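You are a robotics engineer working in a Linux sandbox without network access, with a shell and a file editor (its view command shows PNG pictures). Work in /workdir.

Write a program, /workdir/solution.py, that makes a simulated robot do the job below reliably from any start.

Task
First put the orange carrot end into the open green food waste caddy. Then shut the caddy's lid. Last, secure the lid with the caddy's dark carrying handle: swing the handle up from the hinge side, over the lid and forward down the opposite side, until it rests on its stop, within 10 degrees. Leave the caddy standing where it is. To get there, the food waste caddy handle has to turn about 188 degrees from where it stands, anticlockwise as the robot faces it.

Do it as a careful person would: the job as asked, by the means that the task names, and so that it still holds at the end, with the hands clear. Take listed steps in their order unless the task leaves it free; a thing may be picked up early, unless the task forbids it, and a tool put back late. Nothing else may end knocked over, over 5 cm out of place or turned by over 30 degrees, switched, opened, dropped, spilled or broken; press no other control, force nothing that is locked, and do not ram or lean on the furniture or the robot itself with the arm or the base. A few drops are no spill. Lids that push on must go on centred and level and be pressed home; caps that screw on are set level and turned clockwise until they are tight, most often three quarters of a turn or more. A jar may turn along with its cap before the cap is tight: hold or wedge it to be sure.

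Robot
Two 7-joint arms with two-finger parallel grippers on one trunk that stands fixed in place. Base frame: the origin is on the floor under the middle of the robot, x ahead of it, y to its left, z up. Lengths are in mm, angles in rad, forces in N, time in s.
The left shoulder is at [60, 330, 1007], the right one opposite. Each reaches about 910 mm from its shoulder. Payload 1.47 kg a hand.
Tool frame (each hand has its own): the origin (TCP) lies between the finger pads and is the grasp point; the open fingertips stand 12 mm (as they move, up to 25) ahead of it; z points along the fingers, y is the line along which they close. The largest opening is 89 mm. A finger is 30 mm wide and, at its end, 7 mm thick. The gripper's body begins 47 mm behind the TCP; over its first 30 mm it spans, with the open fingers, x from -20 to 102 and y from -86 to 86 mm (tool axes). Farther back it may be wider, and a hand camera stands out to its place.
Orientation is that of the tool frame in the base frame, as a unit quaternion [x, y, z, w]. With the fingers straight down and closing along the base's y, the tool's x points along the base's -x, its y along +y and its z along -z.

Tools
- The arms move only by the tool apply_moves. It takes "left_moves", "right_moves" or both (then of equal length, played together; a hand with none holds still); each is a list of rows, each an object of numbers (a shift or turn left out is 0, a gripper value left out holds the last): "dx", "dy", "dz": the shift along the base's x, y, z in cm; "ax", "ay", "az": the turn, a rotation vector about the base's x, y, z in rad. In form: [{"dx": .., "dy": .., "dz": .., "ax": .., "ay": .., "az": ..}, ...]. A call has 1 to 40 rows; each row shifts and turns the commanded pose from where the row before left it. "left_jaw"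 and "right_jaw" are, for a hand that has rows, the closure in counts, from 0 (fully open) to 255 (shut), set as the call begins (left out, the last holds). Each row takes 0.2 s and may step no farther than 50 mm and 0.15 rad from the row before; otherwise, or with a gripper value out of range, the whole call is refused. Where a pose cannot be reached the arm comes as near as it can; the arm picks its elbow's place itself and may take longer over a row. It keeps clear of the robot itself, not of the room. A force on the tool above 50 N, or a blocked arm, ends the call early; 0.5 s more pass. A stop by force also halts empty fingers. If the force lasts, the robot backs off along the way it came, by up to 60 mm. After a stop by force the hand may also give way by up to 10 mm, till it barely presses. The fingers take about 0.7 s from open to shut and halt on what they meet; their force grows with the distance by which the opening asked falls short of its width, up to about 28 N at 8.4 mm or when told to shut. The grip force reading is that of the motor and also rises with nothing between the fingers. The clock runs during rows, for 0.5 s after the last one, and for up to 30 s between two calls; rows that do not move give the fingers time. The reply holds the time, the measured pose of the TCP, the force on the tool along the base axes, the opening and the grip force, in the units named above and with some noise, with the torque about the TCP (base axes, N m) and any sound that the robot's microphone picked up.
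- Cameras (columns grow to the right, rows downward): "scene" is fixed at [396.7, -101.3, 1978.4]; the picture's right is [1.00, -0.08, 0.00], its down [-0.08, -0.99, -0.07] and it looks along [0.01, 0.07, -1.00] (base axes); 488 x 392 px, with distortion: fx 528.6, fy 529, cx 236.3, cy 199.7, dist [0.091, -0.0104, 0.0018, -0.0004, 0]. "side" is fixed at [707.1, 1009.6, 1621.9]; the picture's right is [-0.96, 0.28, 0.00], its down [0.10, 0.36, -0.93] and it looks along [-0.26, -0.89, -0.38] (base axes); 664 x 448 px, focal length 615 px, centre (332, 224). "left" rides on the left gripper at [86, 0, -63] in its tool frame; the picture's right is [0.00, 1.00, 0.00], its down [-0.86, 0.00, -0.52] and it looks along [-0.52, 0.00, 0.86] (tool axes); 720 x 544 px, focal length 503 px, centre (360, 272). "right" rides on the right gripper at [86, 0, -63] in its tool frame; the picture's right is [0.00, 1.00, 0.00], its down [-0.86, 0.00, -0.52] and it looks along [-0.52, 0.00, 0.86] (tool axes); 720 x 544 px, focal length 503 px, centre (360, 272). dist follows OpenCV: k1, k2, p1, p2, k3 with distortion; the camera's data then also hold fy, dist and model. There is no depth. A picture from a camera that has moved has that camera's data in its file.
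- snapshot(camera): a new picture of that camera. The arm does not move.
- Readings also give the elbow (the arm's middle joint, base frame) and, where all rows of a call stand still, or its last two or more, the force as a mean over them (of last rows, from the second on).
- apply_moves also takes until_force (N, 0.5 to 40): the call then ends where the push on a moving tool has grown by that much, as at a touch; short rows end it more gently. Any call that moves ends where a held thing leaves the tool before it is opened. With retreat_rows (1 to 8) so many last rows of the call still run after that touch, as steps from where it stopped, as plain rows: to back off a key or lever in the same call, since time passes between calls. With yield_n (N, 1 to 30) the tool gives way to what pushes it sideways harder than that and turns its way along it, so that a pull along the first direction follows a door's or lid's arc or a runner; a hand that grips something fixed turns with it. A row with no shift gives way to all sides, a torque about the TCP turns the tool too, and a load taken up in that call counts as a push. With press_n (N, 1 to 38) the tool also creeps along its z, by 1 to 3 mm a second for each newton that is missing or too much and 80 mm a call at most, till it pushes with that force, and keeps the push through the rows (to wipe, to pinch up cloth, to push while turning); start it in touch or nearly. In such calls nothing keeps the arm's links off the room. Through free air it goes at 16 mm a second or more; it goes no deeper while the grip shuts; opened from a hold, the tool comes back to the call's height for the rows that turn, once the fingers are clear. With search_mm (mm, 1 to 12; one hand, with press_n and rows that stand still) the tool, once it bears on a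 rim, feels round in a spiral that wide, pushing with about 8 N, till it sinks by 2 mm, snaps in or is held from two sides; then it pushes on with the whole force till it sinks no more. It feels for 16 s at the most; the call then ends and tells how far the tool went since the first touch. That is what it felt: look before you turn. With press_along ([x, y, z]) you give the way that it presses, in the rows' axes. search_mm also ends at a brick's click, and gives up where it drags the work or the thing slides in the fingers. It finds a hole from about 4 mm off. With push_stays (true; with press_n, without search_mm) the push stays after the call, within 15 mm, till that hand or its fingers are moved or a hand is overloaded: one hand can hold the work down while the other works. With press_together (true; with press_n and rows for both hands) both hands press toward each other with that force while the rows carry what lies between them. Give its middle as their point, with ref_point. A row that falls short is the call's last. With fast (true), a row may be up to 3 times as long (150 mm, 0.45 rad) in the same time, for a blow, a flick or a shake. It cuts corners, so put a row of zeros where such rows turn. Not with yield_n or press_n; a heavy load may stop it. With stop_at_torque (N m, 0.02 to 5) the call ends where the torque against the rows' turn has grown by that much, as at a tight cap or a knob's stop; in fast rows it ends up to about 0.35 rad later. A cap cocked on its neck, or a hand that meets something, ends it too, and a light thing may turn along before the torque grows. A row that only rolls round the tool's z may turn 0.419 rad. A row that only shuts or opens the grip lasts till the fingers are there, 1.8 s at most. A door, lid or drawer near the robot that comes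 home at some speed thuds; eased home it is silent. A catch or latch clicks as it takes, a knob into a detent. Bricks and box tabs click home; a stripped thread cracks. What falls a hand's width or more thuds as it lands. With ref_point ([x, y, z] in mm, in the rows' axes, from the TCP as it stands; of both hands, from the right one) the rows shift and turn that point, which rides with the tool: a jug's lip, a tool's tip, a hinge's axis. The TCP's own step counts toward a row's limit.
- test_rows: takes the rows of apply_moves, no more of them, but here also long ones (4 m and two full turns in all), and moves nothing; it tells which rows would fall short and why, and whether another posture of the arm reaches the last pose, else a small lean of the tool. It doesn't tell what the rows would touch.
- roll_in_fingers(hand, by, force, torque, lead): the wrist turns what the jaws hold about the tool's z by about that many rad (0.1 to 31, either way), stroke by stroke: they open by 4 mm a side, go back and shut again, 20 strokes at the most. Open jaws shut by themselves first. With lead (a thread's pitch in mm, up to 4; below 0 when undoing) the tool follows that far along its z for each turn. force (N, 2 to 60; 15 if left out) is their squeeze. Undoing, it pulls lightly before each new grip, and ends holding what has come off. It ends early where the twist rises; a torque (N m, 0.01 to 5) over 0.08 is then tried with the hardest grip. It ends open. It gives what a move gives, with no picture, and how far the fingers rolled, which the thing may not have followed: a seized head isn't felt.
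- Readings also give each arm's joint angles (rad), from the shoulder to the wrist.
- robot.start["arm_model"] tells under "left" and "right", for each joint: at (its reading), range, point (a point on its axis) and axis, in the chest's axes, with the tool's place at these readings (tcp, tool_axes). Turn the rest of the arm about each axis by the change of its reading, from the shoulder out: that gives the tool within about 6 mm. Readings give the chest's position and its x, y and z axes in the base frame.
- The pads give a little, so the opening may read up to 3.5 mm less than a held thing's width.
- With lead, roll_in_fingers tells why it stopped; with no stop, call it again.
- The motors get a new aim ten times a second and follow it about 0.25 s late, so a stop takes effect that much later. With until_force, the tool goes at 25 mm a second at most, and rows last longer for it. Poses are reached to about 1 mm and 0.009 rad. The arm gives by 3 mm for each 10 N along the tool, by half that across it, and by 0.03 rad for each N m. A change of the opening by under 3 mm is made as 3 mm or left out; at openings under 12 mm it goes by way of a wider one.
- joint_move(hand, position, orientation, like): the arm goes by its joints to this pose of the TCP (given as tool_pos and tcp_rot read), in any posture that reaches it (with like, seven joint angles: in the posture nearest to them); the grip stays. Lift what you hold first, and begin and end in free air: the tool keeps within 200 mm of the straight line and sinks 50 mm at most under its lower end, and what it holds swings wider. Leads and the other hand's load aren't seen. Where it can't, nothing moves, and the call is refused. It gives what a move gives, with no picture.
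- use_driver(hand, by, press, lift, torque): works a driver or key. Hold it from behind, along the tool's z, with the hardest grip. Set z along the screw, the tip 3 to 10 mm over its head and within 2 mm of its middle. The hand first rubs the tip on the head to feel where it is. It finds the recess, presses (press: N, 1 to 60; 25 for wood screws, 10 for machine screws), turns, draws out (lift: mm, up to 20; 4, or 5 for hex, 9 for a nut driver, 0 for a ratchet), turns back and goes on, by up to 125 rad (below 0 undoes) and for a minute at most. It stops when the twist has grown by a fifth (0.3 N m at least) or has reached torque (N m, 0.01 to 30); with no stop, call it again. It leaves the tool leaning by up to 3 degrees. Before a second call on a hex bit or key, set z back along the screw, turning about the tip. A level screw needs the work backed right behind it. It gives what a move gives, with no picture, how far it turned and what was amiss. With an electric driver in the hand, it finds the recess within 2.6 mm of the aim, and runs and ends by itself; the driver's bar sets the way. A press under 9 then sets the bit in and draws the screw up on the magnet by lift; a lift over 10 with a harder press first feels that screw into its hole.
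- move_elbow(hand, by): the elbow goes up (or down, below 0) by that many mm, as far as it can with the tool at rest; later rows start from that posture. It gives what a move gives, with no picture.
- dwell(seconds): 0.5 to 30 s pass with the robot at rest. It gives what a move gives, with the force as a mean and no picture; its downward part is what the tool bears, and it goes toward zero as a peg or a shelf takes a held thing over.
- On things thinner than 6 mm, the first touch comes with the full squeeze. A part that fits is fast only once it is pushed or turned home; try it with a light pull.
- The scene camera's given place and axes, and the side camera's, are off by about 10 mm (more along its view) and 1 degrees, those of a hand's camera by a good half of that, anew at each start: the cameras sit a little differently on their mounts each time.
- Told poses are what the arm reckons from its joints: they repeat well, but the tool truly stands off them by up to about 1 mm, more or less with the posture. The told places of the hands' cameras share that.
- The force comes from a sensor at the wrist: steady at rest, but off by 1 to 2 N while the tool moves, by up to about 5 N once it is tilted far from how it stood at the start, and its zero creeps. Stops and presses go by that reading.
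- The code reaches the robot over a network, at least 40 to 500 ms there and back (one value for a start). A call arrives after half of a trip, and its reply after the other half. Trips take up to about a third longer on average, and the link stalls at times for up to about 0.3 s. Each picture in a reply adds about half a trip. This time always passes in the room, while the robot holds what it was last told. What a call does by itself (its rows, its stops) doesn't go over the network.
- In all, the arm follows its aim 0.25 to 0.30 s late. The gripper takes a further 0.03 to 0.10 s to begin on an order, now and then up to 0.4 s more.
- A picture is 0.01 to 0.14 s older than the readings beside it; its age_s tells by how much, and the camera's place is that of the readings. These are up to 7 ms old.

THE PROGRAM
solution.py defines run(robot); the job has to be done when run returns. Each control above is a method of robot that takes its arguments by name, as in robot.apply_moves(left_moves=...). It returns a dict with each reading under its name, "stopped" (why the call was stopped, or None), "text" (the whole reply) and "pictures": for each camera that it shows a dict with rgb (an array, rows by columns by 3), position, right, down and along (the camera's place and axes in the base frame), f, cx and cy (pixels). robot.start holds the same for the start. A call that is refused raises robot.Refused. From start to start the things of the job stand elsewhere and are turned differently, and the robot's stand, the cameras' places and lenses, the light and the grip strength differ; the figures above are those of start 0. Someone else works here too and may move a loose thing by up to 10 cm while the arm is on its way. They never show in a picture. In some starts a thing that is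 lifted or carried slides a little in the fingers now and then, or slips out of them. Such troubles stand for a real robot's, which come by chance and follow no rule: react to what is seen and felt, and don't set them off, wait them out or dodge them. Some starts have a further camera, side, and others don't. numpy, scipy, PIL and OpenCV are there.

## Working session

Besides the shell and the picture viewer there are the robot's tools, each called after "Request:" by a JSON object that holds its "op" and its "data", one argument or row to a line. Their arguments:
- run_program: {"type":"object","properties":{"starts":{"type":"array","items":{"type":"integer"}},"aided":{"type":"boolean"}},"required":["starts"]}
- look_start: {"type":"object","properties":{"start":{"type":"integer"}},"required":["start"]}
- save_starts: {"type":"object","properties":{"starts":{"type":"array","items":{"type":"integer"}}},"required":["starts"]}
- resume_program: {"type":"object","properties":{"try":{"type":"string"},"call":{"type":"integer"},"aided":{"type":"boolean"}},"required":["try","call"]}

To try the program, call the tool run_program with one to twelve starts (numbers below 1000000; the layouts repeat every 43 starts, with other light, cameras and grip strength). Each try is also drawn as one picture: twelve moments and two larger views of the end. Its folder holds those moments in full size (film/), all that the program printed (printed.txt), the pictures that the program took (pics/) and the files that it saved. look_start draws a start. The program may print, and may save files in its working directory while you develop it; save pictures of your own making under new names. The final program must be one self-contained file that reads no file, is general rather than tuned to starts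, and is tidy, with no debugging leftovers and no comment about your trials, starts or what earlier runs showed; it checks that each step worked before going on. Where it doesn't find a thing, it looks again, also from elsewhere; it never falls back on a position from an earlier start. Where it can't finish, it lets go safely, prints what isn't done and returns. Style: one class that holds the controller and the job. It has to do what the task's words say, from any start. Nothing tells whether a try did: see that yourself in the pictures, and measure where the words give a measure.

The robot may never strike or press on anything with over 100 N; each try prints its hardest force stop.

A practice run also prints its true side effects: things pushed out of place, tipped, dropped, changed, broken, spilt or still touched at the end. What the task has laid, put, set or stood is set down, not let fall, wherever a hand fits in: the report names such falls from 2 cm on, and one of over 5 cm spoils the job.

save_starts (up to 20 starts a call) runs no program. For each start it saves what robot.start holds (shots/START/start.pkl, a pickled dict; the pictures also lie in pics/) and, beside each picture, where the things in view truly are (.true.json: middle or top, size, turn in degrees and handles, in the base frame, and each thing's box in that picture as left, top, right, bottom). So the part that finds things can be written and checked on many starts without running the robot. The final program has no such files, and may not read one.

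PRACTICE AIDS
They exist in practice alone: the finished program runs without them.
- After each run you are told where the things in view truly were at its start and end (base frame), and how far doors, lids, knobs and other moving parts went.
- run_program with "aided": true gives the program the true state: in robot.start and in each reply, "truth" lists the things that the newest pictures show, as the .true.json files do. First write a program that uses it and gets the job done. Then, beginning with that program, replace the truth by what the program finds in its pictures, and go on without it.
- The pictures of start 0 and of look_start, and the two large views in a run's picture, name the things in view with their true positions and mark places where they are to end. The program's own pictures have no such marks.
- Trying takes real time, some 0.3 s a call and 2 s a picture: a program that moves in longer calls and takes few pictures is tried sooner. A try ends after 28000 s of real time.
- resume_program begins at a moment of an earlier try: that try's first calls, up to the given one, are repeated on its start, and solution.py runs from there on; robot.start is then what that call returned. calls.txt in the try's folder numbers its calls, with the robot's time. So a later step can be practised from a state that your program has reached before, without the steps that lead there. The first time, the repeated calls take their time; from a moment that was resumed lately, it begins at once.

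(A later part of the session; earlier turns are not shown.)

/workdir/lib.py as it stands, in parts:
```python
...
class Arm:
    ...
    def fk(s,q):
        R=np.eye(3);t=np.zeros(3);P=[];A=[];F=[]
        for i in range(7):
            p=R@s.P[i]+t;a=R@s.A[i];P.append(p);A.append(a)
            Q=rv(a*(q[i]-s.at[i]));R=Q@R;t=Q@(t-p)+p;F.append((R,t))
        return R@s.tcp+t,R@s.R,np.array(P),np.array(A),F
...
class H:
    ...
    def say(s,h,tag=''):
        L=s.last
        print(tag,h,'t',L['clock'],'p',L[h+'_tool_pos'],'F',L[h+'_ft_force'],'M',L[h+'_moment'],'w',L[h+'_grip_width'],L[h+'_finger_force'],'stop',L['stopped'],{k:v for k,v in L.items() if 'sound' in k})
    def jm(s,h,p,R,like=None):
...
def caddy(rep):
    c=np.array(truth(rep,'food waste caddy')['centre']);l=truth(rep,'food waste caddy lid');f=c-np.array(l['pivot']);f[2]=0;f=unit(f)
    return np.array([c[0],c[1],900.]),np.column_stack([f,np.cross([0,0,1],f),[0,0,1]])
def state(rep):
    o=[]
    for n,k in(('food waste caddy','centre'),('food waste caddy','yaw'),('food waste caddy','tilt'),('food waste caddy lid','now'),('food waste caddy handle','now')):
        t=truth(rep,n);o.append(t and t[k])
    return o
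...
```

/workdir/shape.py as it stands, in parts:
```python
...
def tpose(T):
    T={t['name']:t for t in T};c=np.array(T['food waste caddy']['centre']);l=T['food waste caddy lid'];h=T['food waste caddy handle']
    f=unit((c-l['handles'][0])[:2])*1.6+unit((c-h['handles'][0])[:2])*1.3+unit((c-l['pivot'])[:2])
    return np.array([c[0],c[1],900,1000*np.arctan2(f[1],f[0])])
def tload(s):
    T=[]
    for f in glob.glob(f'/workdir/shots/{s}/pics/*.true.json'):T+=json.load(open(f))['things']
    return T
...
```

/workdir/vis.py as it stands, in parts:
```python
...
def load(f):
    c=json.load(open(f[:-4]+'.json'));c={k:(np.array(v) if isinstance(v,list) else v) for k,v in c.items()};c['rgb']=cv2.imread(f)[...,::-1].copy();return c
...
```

View /workdir/view/a.png

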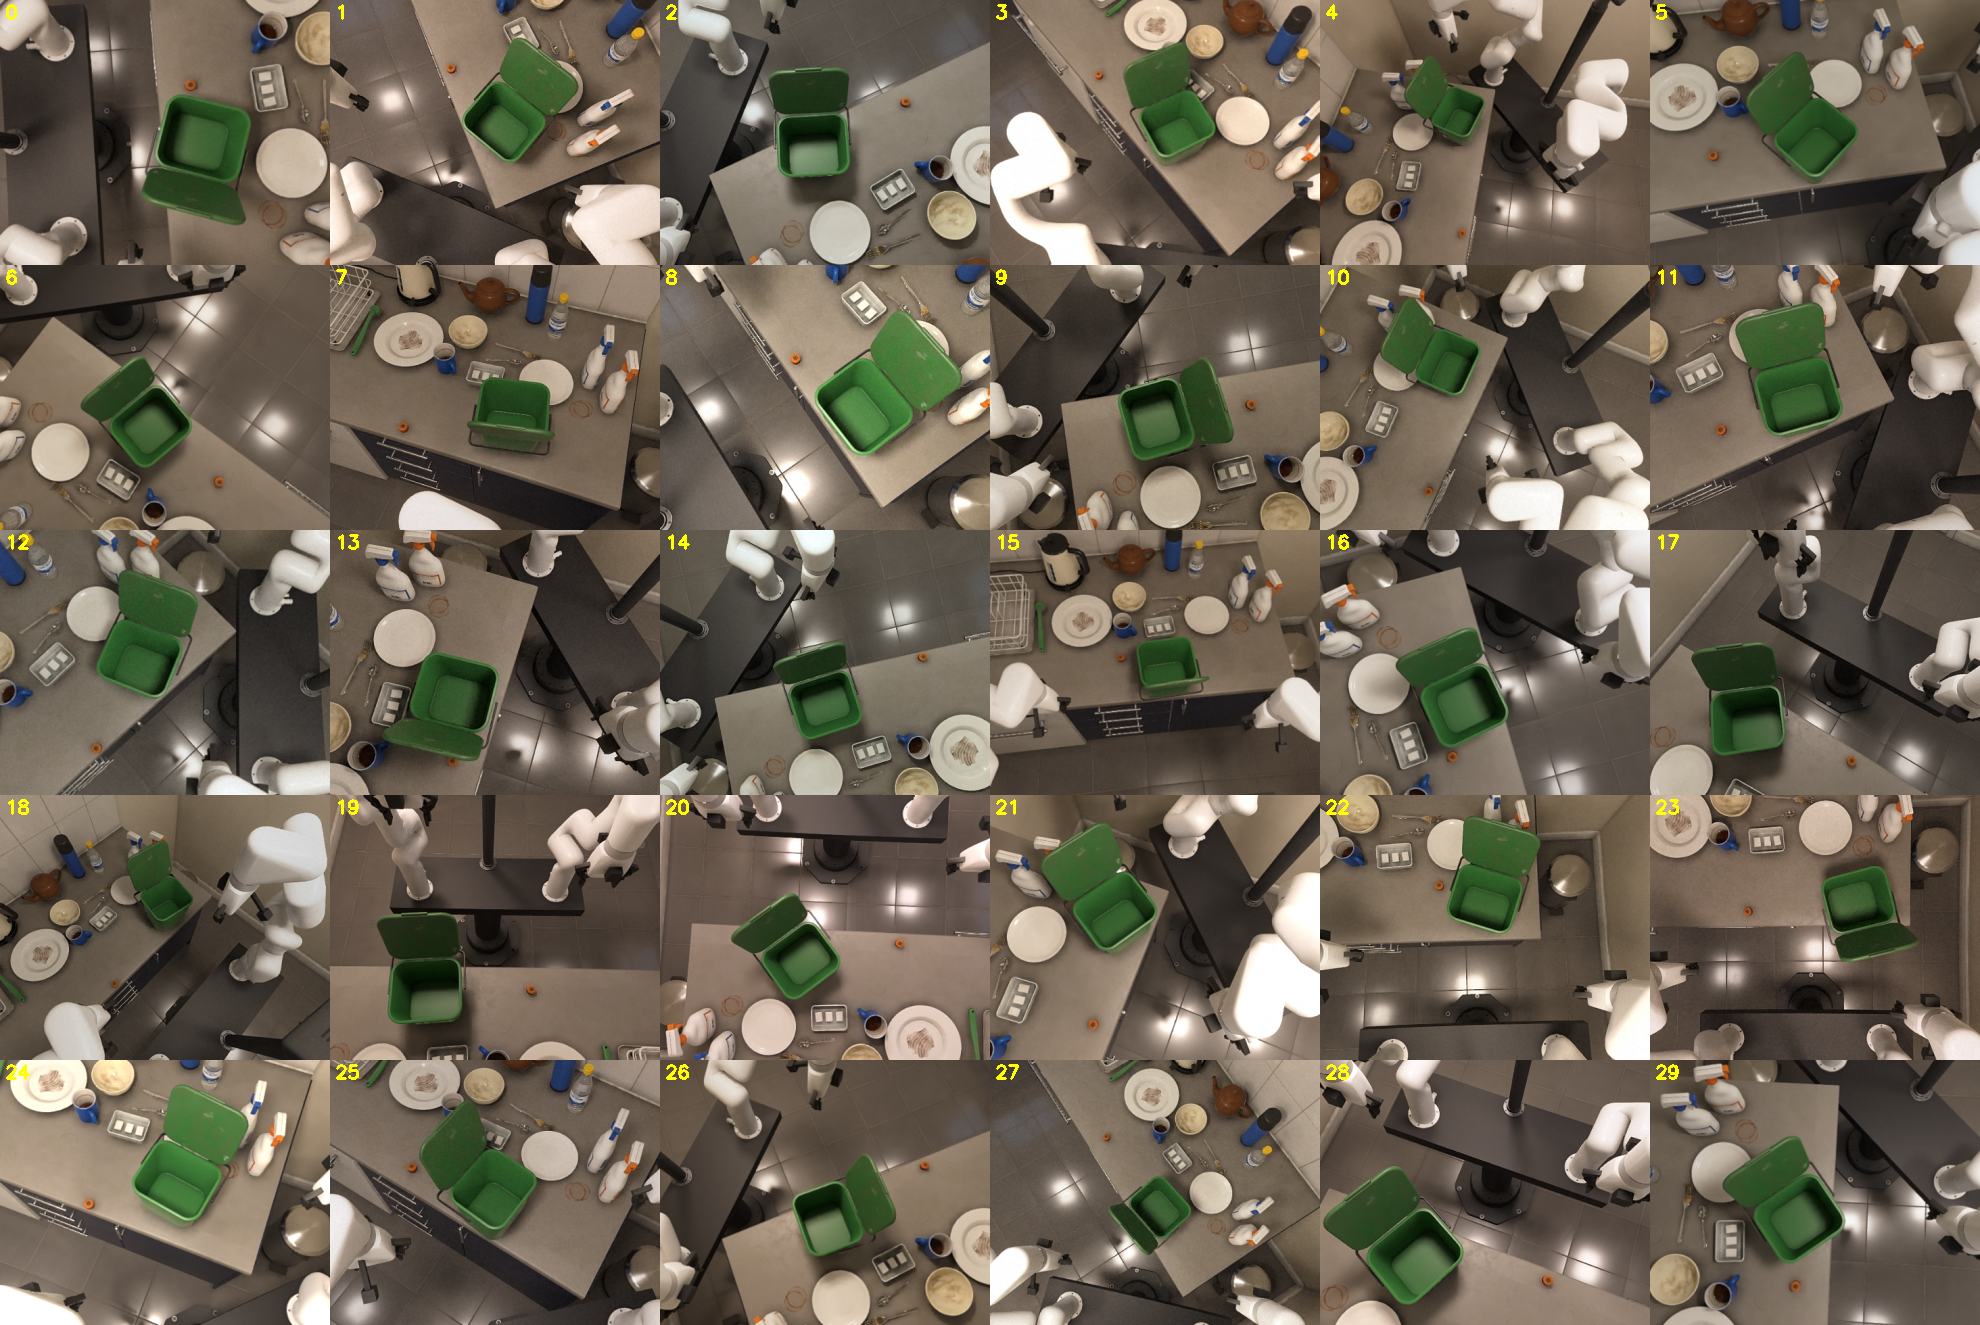

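```bash
mkdir -p /workdir/src; cd /workdir/src; cat > a_head.py <<'E'
"""Put the carrot end into the food waste caddy, shut the lid and swing the handle over it.

Lengths are in mm, angles in rad, forces in N. The caddy's frame has its origin on the counter
under the caddy's middle, x toward the side opposite the hinge, y along the hinge and z up.
"""
from types import SimpleNamespace as Record

import cv2
import numpy as np
from scipy.spatial.transform import Rotation

HANDS = ("left", "right")
AHEAD, ASIDE, UP = np.eye(3)
DEGREE = np.pi / 180

# The caddy. Outlines are rounded rectangles: half depth, half width, corner radius.
BASE, WALL_TOP, RIM = (76.3, 89.3, 33.5), (88.3, 100.7, 33.0), (95.0, 108.0, 41.0)
FLOOR_Z, RIM_UNDER_Z, RIM_Z, WALL_THICKNESS = 4.0, 180.0, 188.0, 3.0
LID_PIVOT, LID = np.array([-95.0, 0.0, 189.0]), (96.0, 107.8, 40.0)
LID_MIDDLE, LID_FACES, TAB = 95.3, (1.3, 11.4), (102.2, 33.0, 3.0)
LID_OPEN, LID_BALANCE = 108 * DEGREE, 85 * DEGREE
HANDLE_PIVOT, HANDLE, STRAP = np.array([0.0, 0.0, 160.0]), (127.0, 116.0, 16.0), (3.0, 7.5)
HANDLE_BACK, HANDLE_BALANCE, HANDLE_STOP = 184 * DEGREE, 90 * DEGREE, -4 * DEGREE
CARROT_WIDTH, CARROT_HEIGHT = 33.0, 24.0
WORKTOP_HEIGHT, CLUTTER_HEIGHT = 900.0, 290.0

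# The robot. Capsules are two ends and a radius.
FULL_OPENING, PICK_OPENING, RELEASE_OPENING, CAGE_OPENING = 88.8, 70.0, 43.0, 55.0
CAMERA_PLACE = np.array([86.0, 0.0, -63.0])
CAMERA_AXES = np.array([[0.0, 1.0, 0.0], [-0.857, 0.0, -0.515], [-0.515, 0.0, 0.857]])
MAST = [((-85, 0, 740), (-85, 0, 1700), 40), ((-40, -50, 1730), (-40, 50, 1730), 90)]
ROOM_LOW, ROOM_HIGH = np.array([-260.0, -640.0, 0.0]), np.array([1100.0, 640.0, 1720.0])
PARKED = np.array([-0.15, -0.85, 0.0, 0.55, 0.0, 1.75, 0.0])
FINGER_BALLS = 24


def dot(a, b):
    return np.einsum("...i,...i->...", a, b)


def length(v):
    return np.sqrt(dot(v, v))


def unit(v):
    return v / (length(v)[..., None] + 1e-12)


def vectors(*parts):
    return np.stack(np.broadcast_arrays(*parts), -1).astype(float)


def turn(vector):
    """Rotation matrices of rotation vectors."""
    return Rotation.from_rotvec(vector.reshape(-1, 3)).as_matrix().reshape(vector.shape + (3,))


def turn_from_to(a, b):
    """The rotation vectors that take the axes a to the axes b."""
    change = b @ np.swapaxes(a, -1, -2)
    sine = (change[..., [2, 0, 1], [1, 2, 0]] - change[..., [1, 2, 0], [2, 0, 1]]) / 2
    cosine = (np.trace(change, axis1=-2, axis2=-1) - 1) / 2
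    return unit(sine) * np.arctan2(length(sine), cosine)[..., None]


def tool_axes(z, y):
    """Tool axes, as columns, with the fingers along z and closing as nearly as can be along y."""
    z, y = np.broadcast_arrays(unit(z), y)
    y = unit(y - z * dot(y, z)[..., None])
    return np.stack([np.cross(y, z), y, z], -1)


def leaning(heading, lean_x, lean_y):
    """Axes of a downward tool that closes across the heading, its tips leant toward x and y."""
    return turn(vectors(-lean_y * -1, -lean_x, 0)) @ tool_axes(
        -UP, vectors(-np.sin(heading), np.cos(heading), 0))


def blend(knots, t):
    """The parabola through three knots (axis 1) at t from 0 to 1."""
    weights = np.stack([(1 - t) * (1 - 2 * t), 4 * t * (1 - t), t * (2 * t - 1)], 1)
    return np.einsum("tk,nk...->nt...", weights, knots)


def swung(angle):
    """Radial and tangential direction of a part raised by this angle about the caddy's y."""
    return vectors(np.cos(angle), 0, np.sin(angle)), vectors(-np.sin(angle), 0, np.cos(angle))


def outside_box(u, v):
    """Signed distance from a box, given the signed distances from its two pairs of faces."""
    return np.hypot(np.maximum(u, 0), np.maximum(v, 0)) + np.minimum(np.maximum(u, v), 0)


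def outside_outline(x, y, outline):
    depth, width, corner = outline
    return outside_box(np.abs(x) - depth + corner, np.abs(y) - width + corner) - corner


def outside_capsule(points, a, b, radius):
    along = b - a
    share = np.clip(dot(points - a, along) / (dot(along, along) + 1e-9), 0, 1)
    return length(points - a - share[..., None] * along) - radius


def fingertip(opening):
    """How far the fingertips stand ahead of the TCP."""
    return np.interp(opening, [0, 33, 55, 70, FULL_OPENING], [25, 24.5, 21.5, 18, 12])


def gripper_balls(opening):
    """Balls that fill the gripper, the fingers first: tool x, y, z, radius and wanted gap."""
    half, tip = opening / 2, fingertip(opening)
    knuckle_y = np.interp(opening, [0, 33, FULL_OPENING], [53, 69, 88])
    knuckle_z = np.interp(opening, [0, 33, FULL_OPENING], [-42, -50, -70])
    finger = [(x, half + 3.5, tip - back, 3.5, 4) for x in (-12.5, 0, 12.5) for back in (2.5, 9)]
    finger += [(x, half + 6.5, tip - back, 6.5, 4) for x in (-9.5, 9.5) for back in (18, 30, 42)]
    links = [(0, half + 12, tip - 54, 15, 6), (0, (half + knuckle_y) / 2 - 2, knuckle_z + 8, 15, 6),
             (0, knuckle_y - 13, knuckle_z, 16, 6), (0, knuckle_y / 2 + 14, -80, 18, 6),
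             (0, 24, -74, 28, 6), (0, 18, -105, 34, 6), (0, 10, -135, 38, 6), (0, 38, -168, 17, 6)]
    mounts = [(-51, 10, z, 10, 6) for z in (-91, -114)]
    mounts += [(x, 5, z, 10, 6) for x, z in ((83, -75), (104, -86), (92, -94))]
    balls = [(x, side * y, z, radius, gap) for group in (finger, links + mounts)
             for side in (-1, 1) for x, y, z, radius, gap in group]
    balls += [(x, 0, z, 8, 6) for x, z in ((45, -120), (58, -111), (71, -102))]
    balls += [(0, 0, z, 41, 8) for z in (-165, -195, -225, -255)]
    return np.array(balls, float)


class CaddyJob:
    """Sees the caddy and the carrot end, plans the arms' ways and does the job."""
E
cat > c_plan.py <<'E'

    # ------------------------------------------------------------------ the arms' geometry

    def forward(self, hand, postures):
        """Tool place and axes, and a point and the axis of each joint, for rows of joint angles."""
        arm, count = self.arms[hand], len(postures)
        axes, shift = np.tile(np.eye(3), (count, 1, 1)), np.zeros((count, 3))
        points, directions = np.empty((2, count, 7, 3))
        for joint, (point, axis) in enumerate(zip(arm.points, arm.directions)):
            angle = (postures[:, joint] - arm.at[joint])[:, None, None]
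            cross = np.cross(np.eye(3), axis)
            points[:, joint], directions[:, joint] = axes @ point + shift, axes @ axis
            axes = axes @ (np.eye(3) + np.sin(angle) * cross + (1 - np.cos(angle)) * (cross @ cross))
            shift = points[:, joint] - axes @ point
        return axes @ arm.tcp + shift, axes @ arm.axes, points, directions

    def follow(self, hand, postures, place, axes, rounds):
        """Postures reached on the way to these poses by the least turning of the joints."""
        low, high = self.arms[hand].range.T
        for _ in range(rounds):
            at, at_axes, points, directions = self.forward(hand, postures)
            error = np.c_[(place - at) / 300, turn_from_to(at_axes, axes)]
            effect = np.concatenate([np.cross(directions, at[:, None] - points) / 300, directions], 2)
            normal = np.swapaxes(effect, 1, 2) @ effect + 2e-4 * np.eye(6)
            step = (effect @ np.linalg.solve(normal, error[..., None]))[..., 0]
            step /= np.maximum(1, np.abs(step).max(1, keepdims=True) / 0.5)
            postures = np.clip(postures + step, low, high)
        return postures

    @staticmethod
    def arm_balls(hand, points, directions):
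        """Centres and radii of balls that fill the arm from the wrist back to the shoulder."""
        shoulder, upper, elbow, wrist, flange = (points[..., i, :] for i in (1, 2, 3, 5, 6))
        out = directions[..., 5, :] * (1 if hand == "left" else -1)
        back, across = directions[..., 4, :] * (1 if hand == "left" else -1), directions[..., 3, :]
        down = directions[..., 6, :] * (1 if hand == "left" else -1)
        corner = flange + down * 97
        balls = [(corner, 48), ((corner + wrist) / 2, 48), (wrist - 15 * out, 48), (wrist + 50 * out, 48)]
        balls += [(wrist + along * back + aside * out, 43) for along, aside in
                  ((55, 70), (100, 45), (145, 5), (195, 0), (245, 0), (295, 0))]
        balls += [(elbow + side * across, 60) for side in (-40, 40)]
        balls += [((elbow + wrist + 295 * back) / 2, 60), ((shoulder + upper) / 2, 65)]
        return np.stack([centre for centre, _ in balls], -2), np.array([r for _, r in balls], float)

    def fixed_capsules(self, hand):
        """The mast, both arms' feet and the other arm at its parking place."""
        other = HANDS[hand == "left"]
        tcp, axes, points, _ = (value[0] for value in self.forward(other, PARKED[None]))
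        capsules = MAST + [(points[1], points[3], 95), (points[3], points[5], 95), (points[6], tcp, 95)]
        capsules += [(arm.points[1] - 270 * UP, arm.points[1], 80) for arm in self.arms.values()]
        return [(np.array(a, float), np.array(b, float), radius) for a, b, radius in capsules]

    # ------------------------------------------------------------------ planning

    def caddy_gaps(self, centres, lid, handle):
        """Distances of points from the tub, the lid, the handle and the counter."""
        x, y, z = np.moveaxis(((centres - self.origin) @ self.axes).astype(np.float32), -1, 0)
        rise = np.clip(z / RIM_UNDER_Z, 0, 1)
        wall = outside_outline(x, y, [a + (b - a) * rise for a, b in zip(BASE, WALL_TOP)])
        tub = np.minimum(outside_box(np.abs(wall + WALL_THICKNESS / 2) - WALL_THICKNESS / 2, z - RIM_Z),
                         outside_box(np.abs(wall - 2.2) - 5.2, np.abs(z - RIM_Z + 4.5) - 4.5))

        def about(pivot, angle):
            cos, sin = np.float32(np.cos(angle))[..., None], np.float32(np.sin(angle))[..., None]
            u, v = x - float(pivot[0]), z - float(pivot[2])
            return u * cos + v * sin, v * cos - u * sin

        radial, normal = about(LID_PIVOT, lid)
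        plate = np.minimum(outside_outline(radial - LID_MIDDLE, y, LID),
                           outside_outline(radial - LID_MIDDLE, y, TAB))
        lid_gap = outside_box(plate, np.maximum(LID_FACES[0] - normal, normal - LID_FACES[1]))
        radial, normal = about(HANDLE_PIVOT, handle)
        strap = np.maximum(np.abs(outside_outline(radial, y, HANDLE)) - STRAP[0], -8 - radial)
        return dict(tub=tub, lid=lid_gap, handle=outside_box(strap, np.abs(normal) - STRAP[1]),
                    counter=z - np.float32(FLOOR_Z) * (wall < 0))

    def trespass(self, centres, radii):
        """How deep balls reach into the space beyond the work, where other things may stand."""
        flat, front = centres * [1, 1, 0], np.array([150.0, 0, 0])
        lanes = [(self.origin, 205)] + ([] if self.carrot is None else [(self.carrot, 75)])
        beyond = centres[..., 0] - 300
        for middle, radius in lanes:
            for side in (-200, 200):
                lane = outside_capsule(flat, front + side * ASIDE, middle * [1, 1, 0], radius)
                beyond = np.minimum(beyond, lane)
        return np.maximum(0, np.minimum(beyond, self.origin[2] + CLUTTER_HEIGHT - centres[..., 2]) + radii)

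    def crowding(self, hand, path, points, directions):
        """For each pose: 1 where the arm would touch something, 0 where it just keeps its gaps."""
        steps = path.place.shape[1]
        balls = np.array([gripper_balls(w) for w in np.broadcast_to(path.opening, steps)])
        gripper = path.place[:, :, None] + balls[..., :3] @ np.swapaxes(path.axes, -1, -2)
        arm, arm_radii = self.arm_balls(hand, points, directions)
        centres = np.concatenate([gripper, arm], 2)
        radii = np.r_[balls[0, :, 3], arm_radii].astype(np.float32)
        wanted = np.r_[balls[0, :, 4], np.full(len(arm_radii), 18)].astype(np.float32) + path.caution
        gaps = self.caddy_gaps(centres, path.lid, path.handle)
        for part, when in path.touches.items():
            gaps[part][:, when, :FINGER_BALLS] = 1e3
        crowding = 1 - ((np.minimum.reduce(list(gaps.values())) - radii) / wanted).min(2)
        if self.grip is not None:
            gaps = self.caddy_gaps((path.place + path.axes @ self.grip)[:, :, None], path.lid, path.handle)
            gap = np.minimum.reduce([gaps[part][..., 0] for part in ("tub", "lid", "handle")]) - 21
            crowding = np.maximum(crowding, 1 - gap / (5 + path.caution))

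        outer = np.array([(0, 0, 0, 40), (92, 0, -85, 25), (0, 0, -90, 75), (0, 0, -190, 50)], float)
        hand_centres = path.place[:, :, None] + outer[:, :3] @ np.swapaxes(path.axes, -1, -2)
        coarse, coarse_radii = np.concatenate([hand_centres, arm], 2), np.r_[outer[:, 3], arm_radii]
        gap = np.minimum(coarse - ROOM_LOW, ROOM_HIGH - coarse).min(-1)
        for capsule in self.arms[hand].obstacles:
            gap[..., :-1] = np.minimum(gap[..., :-1], outside_capsule(coarse[:, :, :-1], *capsule))
        own = points[:, :, None]
        gap[..., :8] = np.minimum(gap[..., :8], outside_capsule(coarse[:, :, :8], own[..., 1, :], own[..., 2, :], 60))
        gap[..., :3] = np.minimum(gap[..., :3], outside_capsule(coarse[:, :, :3], arm[:, :, 5:6], arm[:, :, 9:10], 45))
        crowding = np.maximum(crowding, 1 - (gap - coarse_radii).min(2) / 25)

        trespass = self.trespass(centres[:, :, FINGER_BALLS::2], radii[FINGER_BALLS::2]).max(2)
        if self.carrot is not None and "counter" not in path.touches:
            gap = length(coarse - self.carrot) - coarse_radii - 21
            crowding = np.maximum(crowding, 1 - gap.min(2) / 15)
        return crowding, trespass

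    def path(self, place, axes, opening, **details):
        """Rows of tool poses, one row for each candidate, and what surrounds them on the way."""
        usual = dict(lid=self.lid, handle=self.handle, touches={}, caution=0, cost=0)
        return Record(place=place, axes=axes, opening=opening, **{**usual, **details})

    def judge(self, hand, path, postures):
        """The cost of each candidate and its fault, which is under 1 if it can be done."""
        count, steps = postures.shape[:2]
        at, at_axes, points, directions = (
            value.reshape((count, steps) + value.shape[1:])
            for value in self.forward(hand, postures.reshape(-1, 7)))
        miss = length(at - path.place) + 300 * length(turn_from_to(at_axes, path.axes))
        low, high = self.arms[hand].easy_range.T
        strain = 1 - np.minimum(postures - low, high - postures).min(2) / 0.15
        crowding, trespass = self.crowding(hand, path, points, directions)
        fault = np.maximum.reduce([miss / 4, 2 * strain, 2 * crowding]).max(1)
        comfort = (np.maximum(0, crowding + 1.5) ** 2).mean(1) + (np.maximum(0, strain + 1) ** 2).mean(1)
        cost = 12 * np.log1p(np.maximum(0, fault - 0.2)) + 0.3 * np.minimum(comfort, 20)
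        return cost + trespass.max(1) / 25 + path.cost, fault

    def rehearse(self, hand, path, postures, rounds=5):
        """The postures, cost and fault of paths that are followed from the given postures."""
        trail = []
        for step in range(path.place.shape[1]):
            postures = self.follow(hand, postures, path.place[:, step], path.axes[:, step],
                                   2 if step else rounds)
            trail.append(postures)
        trail = np.stack(trail, 1)
        cost, fault = self.judge(hand, path, trail)
        travel = np.abs(np.diff(trail, axis=1)).max(2)
        jerk = travel.max(1, initial=0)
        return trail, cost + 0.1 * travel.sum(1) + 4 * np.maximum(0, jerk - 0.35), np.maximum(fault, jerk / 0.7)

    def evolve(self, population, spread, score, generations):
        """The best member, with its cost and fault, of a population improved by selection."""
        members, cost, fault = score(population, True)
        for generation in range(generations):
            best = np.argsort(cost)[:max(6, 40 - 3 * generation)]
            parents, a, b = members[best[self.random.integers(len(best), size=(3, 160))]]
            size = self.random.uniform(0.1, 1, (160, 1)) * 0.88 ** generation
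            changed = self.random.random(parents.shape) < 0.6
            children = parents + changed * size * spread * self.random.normal(size=parents.shape)
            children += 0.5 * (a - b) * (self.random.random((160, 1)) < 0.3)
            members, cost, fault = (np.concatenate([old[best], new]) for old, new in
                                    zip((members, cost, fault), score(children, False)))
        best = np.argmin(cost)
        return members[best], cost[best], fault[best]

    def plan(self, hand, shape, bounds, generations=24):
        """Search the bounded parameters of a path's shape, and the posture to begin it in."""
        low, high = np.array(bounds, float).T
        now = self.posture(hand)

        def score(members, fresh):
            values = np.clip(members[:, 7:], low, high)
            trail, cost, fault = self.rehearse(hand, shape(values), members[:, :7], 18 if fresh else 5)
            return np.c_[trail[:, 0], values], cost + 0.08 * length(trail[:, 0] - now), fault

        seeds = self.random.normal([0.4, 0.1, 0, 1.3, 0, 1.2, 0], [0.7, 0.6, 0.7, 0.3, 1, 0.5, 1.5], (700, 7))
        seeds[:100] = now
        population = np.c_[seeds, self.random.uniform(low, high, (len(seeds), len(low)))]
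        best, cost, fault = self.evolve(population, np.r_[np.full(7, 0.4), (high - low) / 5], score, generations)
        return Record(hand=hand, posture=best[:7], values=best[None, 7:], cost=cost, fault=fault)

    def plan_way(self, hand, goal):
        """Postures that lead through free air from the arm's present posture to the goal."""
        now, t = self.posture(hand), np.linspace(0, 1, 25)
        low, high = self.arms[hand].easy_range.T
        bends = np.sin(np.pi * np.outer(t, [1, 2, 3]))

        def postures_of(members):
            trail = now + np.outer(t, goal - now) + bends @ members.reshape(-1, 3, 7)
            return np.clip(trail, np.minimum(low + 0.15, np.minimum(now, goal)),
                           np.maximum(high - 0.15, np.maximum(now, goal)))

        def score(members, _):
            trail = postures_of(members)
            place, axes, points, directions = (value.reshape(trail.shape[:2] + value.shape[1:])
                                               for value in self.forward(hand, trail.reshape(-1, 7)))
            path = self.path(place, axes, self.reading(hand, "grip_width"), caution=25)
            crowding, trespass = self.crowding(hand, path, points, directions)
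            allowed = np.maximum(np.maximum(crowding[:, :1] - 4 * t, crowding[:, -1:] - 4 * (1 - t)), 0)
            fault = ((crowding - allowed) / np.maximum(0.1, 1 - allowed)).max(1) * 2
            way = length(np.diff(trail, axis=1)).sum(1) + length(np.diff(place, axis=1)).sum(1) / 400
            cost = 12 * np.log1p(np.maximum(0, fault)) + 0.3 * way + trespass.sum(1) / 100
            return members, cost, fault

        straight = np.zeros((1, 21))
        if score(straight, True)[1][0] < 0.3 * length(goal - now) + 1:
            return postures_of(straight)[0]
        spread = np.outer([0.5, 0.2, 0.1], [1, 1, 1, 1, 1, 1, 0.5]).ravel()
        population = spread * self.random.normal(size=(300, 21)) * self.random.random((300, 1)) * 1.5
        best, _, fault = self.evolve(population, spread / 2, score, 12)
        return postures_of(best[None])[0] if fault < 1.3 else None

    # ------------------------------------------------------------------ the shapes of the paths

    def pick_path(self, values):
        """Down onto the carrot end with the fingers level beside it, and up again."""
        heading, pitch, rise = values.T
        axes = leaning(heading, pitch * np.cos(heading), pitch * np.sin(heading))
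        tip = fingertip(CARROT_WIDTH)
        height = 3.5 + tip * np.cos(pitch) + 15 * np.abs(np.sin(pitch))
        lowest = vectors(-9 * np.clip(pitch / 0.7, -1, 1), 0, tip - 9)
        place = self.carrot - (axes @ lowest[..., None])[..., 0]
        place[:, 2] = self.origin[2] + height
        away = unit(rise[:, None] * UP - (1 - rise[:, None]) * axes[..., 2])
        distance = np.array([100, 60, 30, 0, 0, 30, 60, 100.0])
        return self.path(place[:, None] + distance[:, None] * away[:, None], axes[:, None].repeat(8, 1),
                         [PICK_OPENING] * 4 + [CARROT_WIDTH] * 4, touches={"counter": slice(None)},
                         cost=1.5 * pitch ** 2)

    def put_path(self, values):
        """The held carrot end from above the rim down to the caddy's floor, or as near as can be."""
        knots = blend(values[:, 1:].reshape(-1, 3, 5), np.linspace(0, 1, 12))
        x, y, lean_x, lean_y, twist = np.moveaxis(knots, -1, 0)
        axes = leaning(twist, lean_x, lean_y)
        return None

    def cage_path(self, values, part):
        """Open fingers astride a corner of the lid or the handle lead it round its pivot."""
        side, flip = np.where(values[:, :2] < 0, -1.0, 1.0).T[:, :, None, None]
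        slack, last = values[:, 2:3], values[:, 3:4]
        t = np.r_[0, 0, 0, 0, np.linspace(0, 1, part.steps), 1, 1, 1, 1]
        angle = part.first + (last - part.first) * t
        radial, tangent = swung(angle)
        sideways, dive = np.moveaxis(blend(values[:, 4:].reshape(-1, 3, 2), t), -1, 0)[..., None]
        dive = np.clip(dive, -0.87, 0.87)
        inward = -np.cos(sideways) * radial - np.sin(sideways) * side * ASIDE
        axes = tool_axes(np.cos(dive) * inward + np.sin(dive) * tangent, flip * tangent)
        corner = part.pivot + part.corner[0] * radial + part.corner[1] * side * ASIDE + part.corner[2] * tangent
        free = np.r_[np.ones(4), np.zeros(part.steps), np.full(4, part.rests)]
        bearing = np.clip((angle - part.balance) / (15 * DEGREE), -1, 1) * (CAGE_OPENING / 2 - 8 - slack * free)
        back = np.r_[70, 40, 18, np.zeros(part.steps + 2), 18, 40, 70]
        held = vectors(0, bearing * flip[..., 0], fingertip(CAGE_OPENING) - 12 + back)
        place = corner - (axes @ held[..., None])[..., 0]
        return self.path(self.origin + place @ self.axes.T, self.axes @ axes, CAGE_OPENING,
                         touches={part.name: free == 0}, **{part.name: angle},
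                         cost=4 * (last[:, 0] - part.last[0]) + (dive[..., 0] ** 4).max(1))

    def press_path(self, values):
        """Shut fingertips down onto the lid near its catch, inside the caddy's footprint."""
        heading, pitch, aside = values.T
        axes = leaning(heading, pitch * np.cos(heading), pitch * np.sin(heading))
        spot = self.origin + vectors(60, aside, LID_PIVOT[2] + LID_FACES[1]) @ self.axes.T
        edge = vectors(-15 * np.sign(pitch), 0, fingertip(0))
        place = spot - (axes @ edge[..., None])[..., 0]
        return self.path(place[:, None] + np.outer([70, 40, 0], UP), axes[:, None].repeat(3, 1), 0,
                         touches={"lid": [2]}, cost=2 * pitch ** 2 + (aside / 60) ** 2)
E
```

```text
(no output)
```

```bash
cd /workdir/src; python - <<'E'
s=open('a_head.py').read()
s=s.replace('''    return turn(vectors(-lean_y * -1, -lean_x, 0)) @ tool_axes(
        -UP, vectors(-np.sin(heading), np.cos(heading), 0))
''','''    upright = tool_axes(-UP, vectors(-np.sin(heading), np.cos(heading), 0))
    return turn(vectors(lean_y, -lean_x, 0)) @ upright
''')
s=s.replace('''def blend(''','''def placed(point, axes, on_tool):
    """Where the TCP is when a point of the tool lies at the given point."""
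    return point - (axes @ on_tool[..., None])[..., 0]


def blend(''')
open('a_head.py','w').write(s)
s=open('c_plan.py').read()
i=s.index('    # ------------------------------------------------------------------ the shapes of the paths')
s=s[:i]+'''    # ------------------------------------------------------------------ the shapes of the paths

    def view_path(self, values, target, unlike=()):
        """One pose whose camera faces the target, turned well away from the given tool axes."""
        azimuth, elevation, distance, roll = values.T
        along = -vectors(np.cos(azimuth) * np.cos(elevation), np.sin(azimuth) * np.cos(elevation),
                         np.sin(elevation))
        level = tool_axes(along, vectors(np.cos(azimuth), np.sin(azimuth), -1))
        axes = level @ turn(roll[:, None] * UP) @ CAMERA_AXES
        place = placed(target - distance[:, None] * along, axes, CAMERA_PLACE)
        cost = sum(3 * np.maximum(0, 1.2 - length(turn_from_to(axes, other))) for other in unlike)
        return self.path(place[:, None], axes[:, None], FULL_OPENING, caution=25, cost=cost)

    def pick_path(self, values):
        """Down onto the carrot end with the fingers level beside it, and up again."""
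        heading, pitch, rise = values.T
        axes = leaning(heading, pitch * np.cos(heading), pitch * np.sin(heading))
        tip = fingertip(CARROT_WIDTH)
        place = placed(self.carrot, axes, vectors(9 * np.clip(pitch / 0.7, -1, 1), 0, tip - 9))
        place[:, 2] = self.origin[2] + 3.5 + tip * np.cos(pitch) + 15 * np.abs(np.sin(pitch))
        away = unit(rise[:, None] * UP - (1 - rise[:, None]) * axes[..., 2])
        distance = np.array([100, 60, 30, 0, 0, 30, 60, 100.0])
        return self.path(place[:, None] + distance[:, None] * away[:, None], axes[:, None].repeat(8, 1),
                         [PICK_OPENING] * 4 + [CARROT_WIDTH] * 4, touches={"counter": slice(None)},
                         avoid=None, cost=1.5 * pitch ** 2)

    def put_path(self, values):
        """The held carrot end from above the rim down to the caddy's floor, or as near as can be."""
        t, lift, heading = np.linspace(0, 1, 12), values[:, 0], values[:, 1]
        x, y, lean_x, lean_y, twist = np.moveaxis(blend(values[:, 2:].reshape(-1, 3, 5), t), -1, 0)
        axes = leaning(heading[:, None] + twist, lean_x, lean_y)
        grip = self.grip or Record(place=16 * UP, upright=-UP)
        upward = axes[:, -1, 2]
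        tilt = np.abs(upward @ grip.upright)
        carrot = (CARROT_HEIGHT * tilt + CARROT_WIDTH * np.sqrt(np.maximum(0, 1 - tilt ** 2))) / 2
        corners = vectors([[-15], [15]], [-25, 25], fingertip(CARROT_WIDTH)).reshape(4, 3) - grip.place
        lowest = FLOOR_Z + 3 + lift + np.maximum(carrot, -(upward @ corners.T).min(1))
        z = (RIM_Z + 65) * (1 - t) + lowest[:, None] * t
        place = placed(vectors(x, y, z), axes, grip.place)
        return self.path(self.origin + place @ self.axes.T, self.axes @ axes, RELEASE_OPENING,
                         touches={"counter": slice(None)}, grip=grip, avoid=None, cost=lift / 25)

    def cage_path(self, values, part):
        """Open fingers astride a corner of the lid or the handle lead it round its pivot."""
        side, flip = np.where(values[:, :2] < 0, -1.0, 1.0).T[:, :, None, None]
        slack, last = values[:, 2:3], values[:, 3:4]
        t = np.r_[0, 0, 0, 0, np.linspace(0, 1, part.steps), 1, 1, 1, 1]
        angle = part.first + (last - part.first) * t
        radial, tangent = swung(angle)
        sideways, dive = np.moveaxis(blend(values[:, 4:].reshape(-1, 3, 2), t), -1, 0)[..., None]
        dive = np.clip(dive, -0.87, 0.87)
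        inward = -np.cos(sideways) * radial - np.sin(sideways) * side * ASIDE
        axes = tool_axes(np.cos(dive) * inward + np.sin(dive) * tangent, flip * tangent)
        corner = part.pivot + part.corner[0] * radial + part.corner[1] * side * ASIDE + part.corner[2] * tangent
        free = np.r_[np.ones(4), np.zeros(part.steps), np.full(4, part.rests)]
        bearing = np.clip((angle - part.balance) / (15 * DEGREE), -1, 1) * (CAGE_OPENING / 2 - 8 - slack * free)
        back = np.r_[70, 40, 18, np.zeros(part.steps + 2), 18, 40, 70]
        place = placed(corner, axes, vectors(0, bearing * flip[..., 0], fingertip(CAGE_OPENING) - 12 + back))
        return self.path(self.origin + place @ self.axes.T, self.axes @ axes, CAGE_OPENING,
                         touches={part.name: free == 0}, **{part.name: angle},
                         cost=4 * (last[:, 0] - part.last[0]) + (dive[..., 0] ** 4).max(1))

    def press_path(self, values):
        """Shut fingertips down onto the lid near its catch, inside the caddy's footprint."""
        heading, pitch, aside = values.T
        axes = leaning(heading, pitch * np.cos(heading), pitch * np.sin(heading))
        spot = self.origin + vectors(60, aside, LID_PIVOT[2] + LID_FACES[1]) @ self.axes.T
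        place = placed(spot, axes, vectors(15 * np.clip(pitch / 0.05, -1, 1), 0, fingertip(0)))
        return self.path(place[:, None] + np.outer([70, 40, 0], UP), axes[:, None].repeat(3, 1), 0,
                         touches={"lid": [2]}, cost=2 * pitch ** 2 + (aside / 60) ** 2)
'''
s=s.replace('''        if self.grip is not None:
            gaps = self.caddy_gaps((path.place + path.axes @ self.grip)[:, :, None], path.lid, path.handle)''','''        if path.grip is not None:
            gaps = self.caddy_gaps((path.place + path.axes @ path.grip.place)[:, :, None], path.lid, path.handle)''')
s=s.replace('''        if self.carrot is not None and "counter" not in path.touches:
            gap = length(coarse - self.carrot) - coarse_radii - 21''','''        if path.avoid is not None:
            gap = length(coarse - path.avoid) - coarse_radii - 21''')
s=s.replace("usual = dict(lid=self.lid, handle=self.handle, touches={}, caution=0, cost=0)","usual = dict(lid=self.lid, handle=self.handle, grip=self.grip, avoid=self.carrot,\n                     touches={}, caution=0, cost=0)")
s=s.replace('''        out = directions[..., 5, :] * (1 if hand == "left" else -1)
        back, across = directions[..., 4, :] * (1 if hand == "left" else -1), directions[..., 3, :]
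        down = directions[..., 6, :] * (1 if hand == "left" else -1)
        corner = flange + down * 97
''','''        mirror = 1 if hand == "left" else -1
        across, back, out, behind = (mirror * directions[..., i, :] for i in (3, 4, 5, 6))
        corner = flange + 97 * behind
''')
open('c_plan.py','w').write(s)
s=open('a_head.py').read()
s=s.replace('''FINGER_BALLS = 24
''','''FINGER_BALLS = 24

# The parts that swing, and the bounds of each path's parameters.
LID_SWING = Record(name="lid", pivot=LID_PIVOT, corner=(179.5, 96.0, 6.4), first=LID_OPEN, steps=12,
                   balance=LID_BALANCE, last=(6 * DEGREE, 30 * DEGREE), rests=False)
HANDLE_SWING = Record(name="handle", pivot=HANDLE_PIVOT, corner=(122.3, 111.3, 0.0), first=HANDLE_BACK,
                      steps=19, balance=HANDLE_BALANCE, last=(HANDLE_STOP, HANDLE_STOP), rests=True)
ANY_TURN = (-4.0, 4.0)
PICK_BOUNDS = [ANY_TURN, (-1.0, 1.0), (0.2, 1.0)]
PUT_BOUNDS = [(0, 200), ANY_TURN] + [bound for reach, lean in ((130, 1.1), (75, 0.9), (50, 0.9)) for bound in
                                     ((-reach, reach), (-reach - 10, reach + 10), (-lean, lean),
                                      (-lean, lean), (-0.5, 0.5))]
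PRESS_BOUNDS = [ANY_TURN, (-0.65, 0.65), (-30, 30)]
CAGE_KNOTS = [(-0.2, 1.9), (-0.87, 0.87)] * 3
''')
open('a_head.py','w').write(s)
E
cat > b_init.py <<'E'

    def __init__(self, robot):
        self.robot, self.state = robot, robot.start
        self.random = np.random.default_rng(0)
        self.arms = {hand: self.read_arm(hand) for hand in HANDS}
        for hand in HANDS:
            self.arms[hand].obstacles = self.fixed_capsules(hand)
        self.origin, self.axes = np.array([0.0, 0.0, WORKTOP_HEIGHT]), np.eye(3)
        self.lid, self.handle = LID_OPEN, HANDLE_BACK
        self.carrot = self.grip = None

    def read_arm(self, hand):
        model, chest = self.robot.start["arm_model"][hand], np.array(self.robot.start["chest position"])
        limits = np.array(model["range"], float)
        easy = limits.copy()
        easy[3, 0], easy[3, 1], easy[5] = 0.35, 2.85, (-1.3, 2.55)
        return Record(at=np.array(model["at"]), range=limits, easy_range=easy,
                      points=chest + model["point"], directions=unit(np.array(model["axis"], float)),
                      tcp=chest + model["tcp"], axes=np.array(model["tool_axes"], float).T)

    def reading(self, hand, name):
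        return np.array(self.state[f"{hand}_{name}"], float)

    def posture(self, hand):
        return self.reading(hand, "joint angles")

    def pose(self, hand):
        return self.reading(hand, "tool_pos"), Rotation.from_quat(self.reading(hand, "tcp_rot")).as_matrix()
E
cd ..; cat > t.py <<'E'
from lib import *
d=pickle.load(open('shots/0/start.pkl','rb'))
a=Arm(d,'left')
for q in ([0,-.85,0,1.6,0,1.9,0],[-.15,-.7,0,1.7,0,1.9,0],[-.15,-.6,0,1.9,0,1.7,0],[-.2,-.75,0,1.85,0,1.9,0],[0,0,0,.4,0,0,0],[0,0,0,.22,0,0,0],[0,0,0,2.8,0,0,0],[0,0,0,3.1,0,0,0]):
    p,R,P,A,F=a.fk(np.array(q));print(q,p,R[:,2],R[:,0],P[3],P[5],np.linalg.norm(P[5]-P[1]))
E
python t.py
```

```text
[0, -0.85, 0, 1.6, 0, 1.9, 0] [ 234.771  330.062 1361.324] [ 0.472 -0.    -0.882] [ 0.882 -0.     0.472] [-125.49   330.001 1239.553] [  51.275  330.041 1543.008] 536.3794550516976
[-0.15, -0.7, 0, 1.7, 0, 1.9, 0] [ 287.98   364.515 1293.513] [ 0.237  0.036 -0.971] [0.96  0.145 0.239] [ -86.942  307.791 1264.658] [ 156.633  344.641 1514.947] 517.55898020691
[-0.15, -0.6, 0, 1.9, 0, 1.7, 0] [ 353.92   374.474 1210.925] [ 0.14   0.021 -0.99 ] [0.979 0.148 0.141] [ -60.744  311.75  1278.205] [ 245.087  358.004 1444.515] 476.155392192049
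[-0.2, -0.75, 0, 1.85, 0, 1.9, 0] [ 274.483  373.536 1247.763] [ 0.138  0.028 -0.99 ] [0.97  0.197 0.141] [ -98.102  297.951 1256.908] [ 166.61   351.646 1481.353] 486.9599194674849
[0, 0, 0, 0.4, 0, 0, 0] [ 200.608  330.075 1902.307] [ 0.389 -0.     0.921] [-0.921  0.     0.389] [ 112.517  329.991 1299.734] [ 174.512  330.036 1645.405] 648.8886402076049
[0, 0, 0, 0.22, 0, 0, 0] [  91.307  330.077 1908.343] [ 0.218 -0.     0.976] [-0.976  0.     0.218] [ 112.517  329.991 1299.734] [ 111.625  330.037 1650.919] 646.2838269574845
[0, 0, 0, 2.8, 0, 0, 0] [454.575 330.042 795.898] [ 0.335 -0.    -0.942] [0.942 0.    0.335] [ 112.517  329.991 1299.734] [ 300.291  330.016 1002.964] 240.3197291125149
[0, 0, 0, 3.1, 0, 0, 0] [290.404 330.042 717.316] [ 0.042 -0.    -0.999] [0.999 0.    0.042] [ 112.517  329.991 1299.734] [204.203 330.017 960.728] 151.3531289004948
```

```bash
cd /workdir; sed -i 's/^PARKED = .*/PARKED = np.array([-0.35, -0.75, 0.0, 1.85, 0.0, 1.9, 0.0])/' src/a_head.py
cat > build.sh <<'E'
#!/bin/sh
cd /workdir; cat src/*.py > job.py
E
chmod +x build.sh; ./build.sh
cat > off.py <<'E'
import os;os.environ['OMP_NUM_THREADS']=os.environ['OPENBLAS_NUM_THREADS']='1'
import sys,time,pickle,json,glob,numpy as np
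from job import *
from shape import tpose,tload
np.set_printoptions(precision=2,suppress=True,linewidth=220)
def make(s):
    d=pickle.load(open(f'/workdir/shots/{s}/start.pkl','rb'));T=tload(s);ps=tpose(T)
    for h in HANDS:d[h+'_joint angles']=PARKED.copy()
    j=CaddyJob(Record(start=d));j.origin=ps[:3].copy();j.axes=turn(ps[3]/1000*UP)
    j.carrot=np.array([t for t in T if t['name']=='carrot end'][0]['centre']);j.T=T
    return j
def cb(part):return [(-1,1),(-1,1),(5,18),part.last]+CAGE_KNOTS
def one(s):
    j=make(s);o=[f'{s} {j.origin[:2]} yaw {np.degrees(np.arctan2(j.axes[1,0],j.axes[0,0])):.0f}']
    for name in sys.argv[1].split(','):
        j.lid=LID_OPEN if name in('pick','put','lid') else 0.
        sh,b={'pick':(j.pick_path,PICK_BOUNDS),'put':(j.put_path,PUT_BOUNDS),'lid':(lambda v:j.cage_path(v,LID_SWING),cb(LID_SWING)),
          'handle':(lambda v:j.cage_path(v,HANDLE_SWING),cb(HANDLE_SWING)),'press':(j.press_path,PRESS_BOUNDS)}[name]
        if name not in('pick','put'):j.carrot=None
        for h in HANDS:
            t=time.time();p=j.plan(h,sh,b)
            o.append(f'{name} {h[0]} c{p.cost:5.1f} f{p.fault:5.2f} '+(f'v{p.values[0,dict(pick=1,put=0,lid=3,handle=1,press=1)[name]]:6.2f}')+f' {time.time()-t:.0f}s')
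    return ' | '.join(o)
if __name__=='__main__':
    from multiprocessing import Pool
    S=eval(sys.argv[2]) if len(sys.argv)>2 else range(30)
    with Pool(2) as p:
        for r in p.imap(one,S):print(r,flush=True)
E
python off.py pick,put,lid,press,handle '[0,6]'
```

```text
0 [499. -57.] yaw 71 | pick l c  0.3 f 0.12 v  0.06 1s | pick r c  0.2 f 0.20 v  0.05 1s | put l c  2.1 f 0.18 v 42.86 2s | put r c  1.2 f 0.27 v 15.54 2s | lid l c  0.3 f 0.16 v  0.10 3s | lid r c  0.3 f 0.14 v  0.10 3s | press l c  0.2 f 0.33 v -0.12 1s | press r c  0.2 f 0.33 v -0.12 1s | handle l c  0.6 f 0.28 v  0.89 4s | handle r c  0.5 f 0.28 v -0.72 4s
6 [684. 113.] yaw 31 | pick l c  3.6 f 0.20 v -0.63 1s | pick r c 53.0 f42.10 v -0.98 1s | put l c  1.6 f 0.27 v 29.47 2s | put r c  8.9 f 0.19 v199.09 2s | lid l c  0.8 f 0.32 v  0.15 4s | lid r c 36.8 f14.87 v  0.52 3s | press l c  0.7 f 0.37 v -0.47 1s | press r c 33.7 f13.64 v -0.65 1s | handle l c  3.9 f 0.39 v  0.26 4s | handle r c 53.6 f54.95 v -0.41 4s
```

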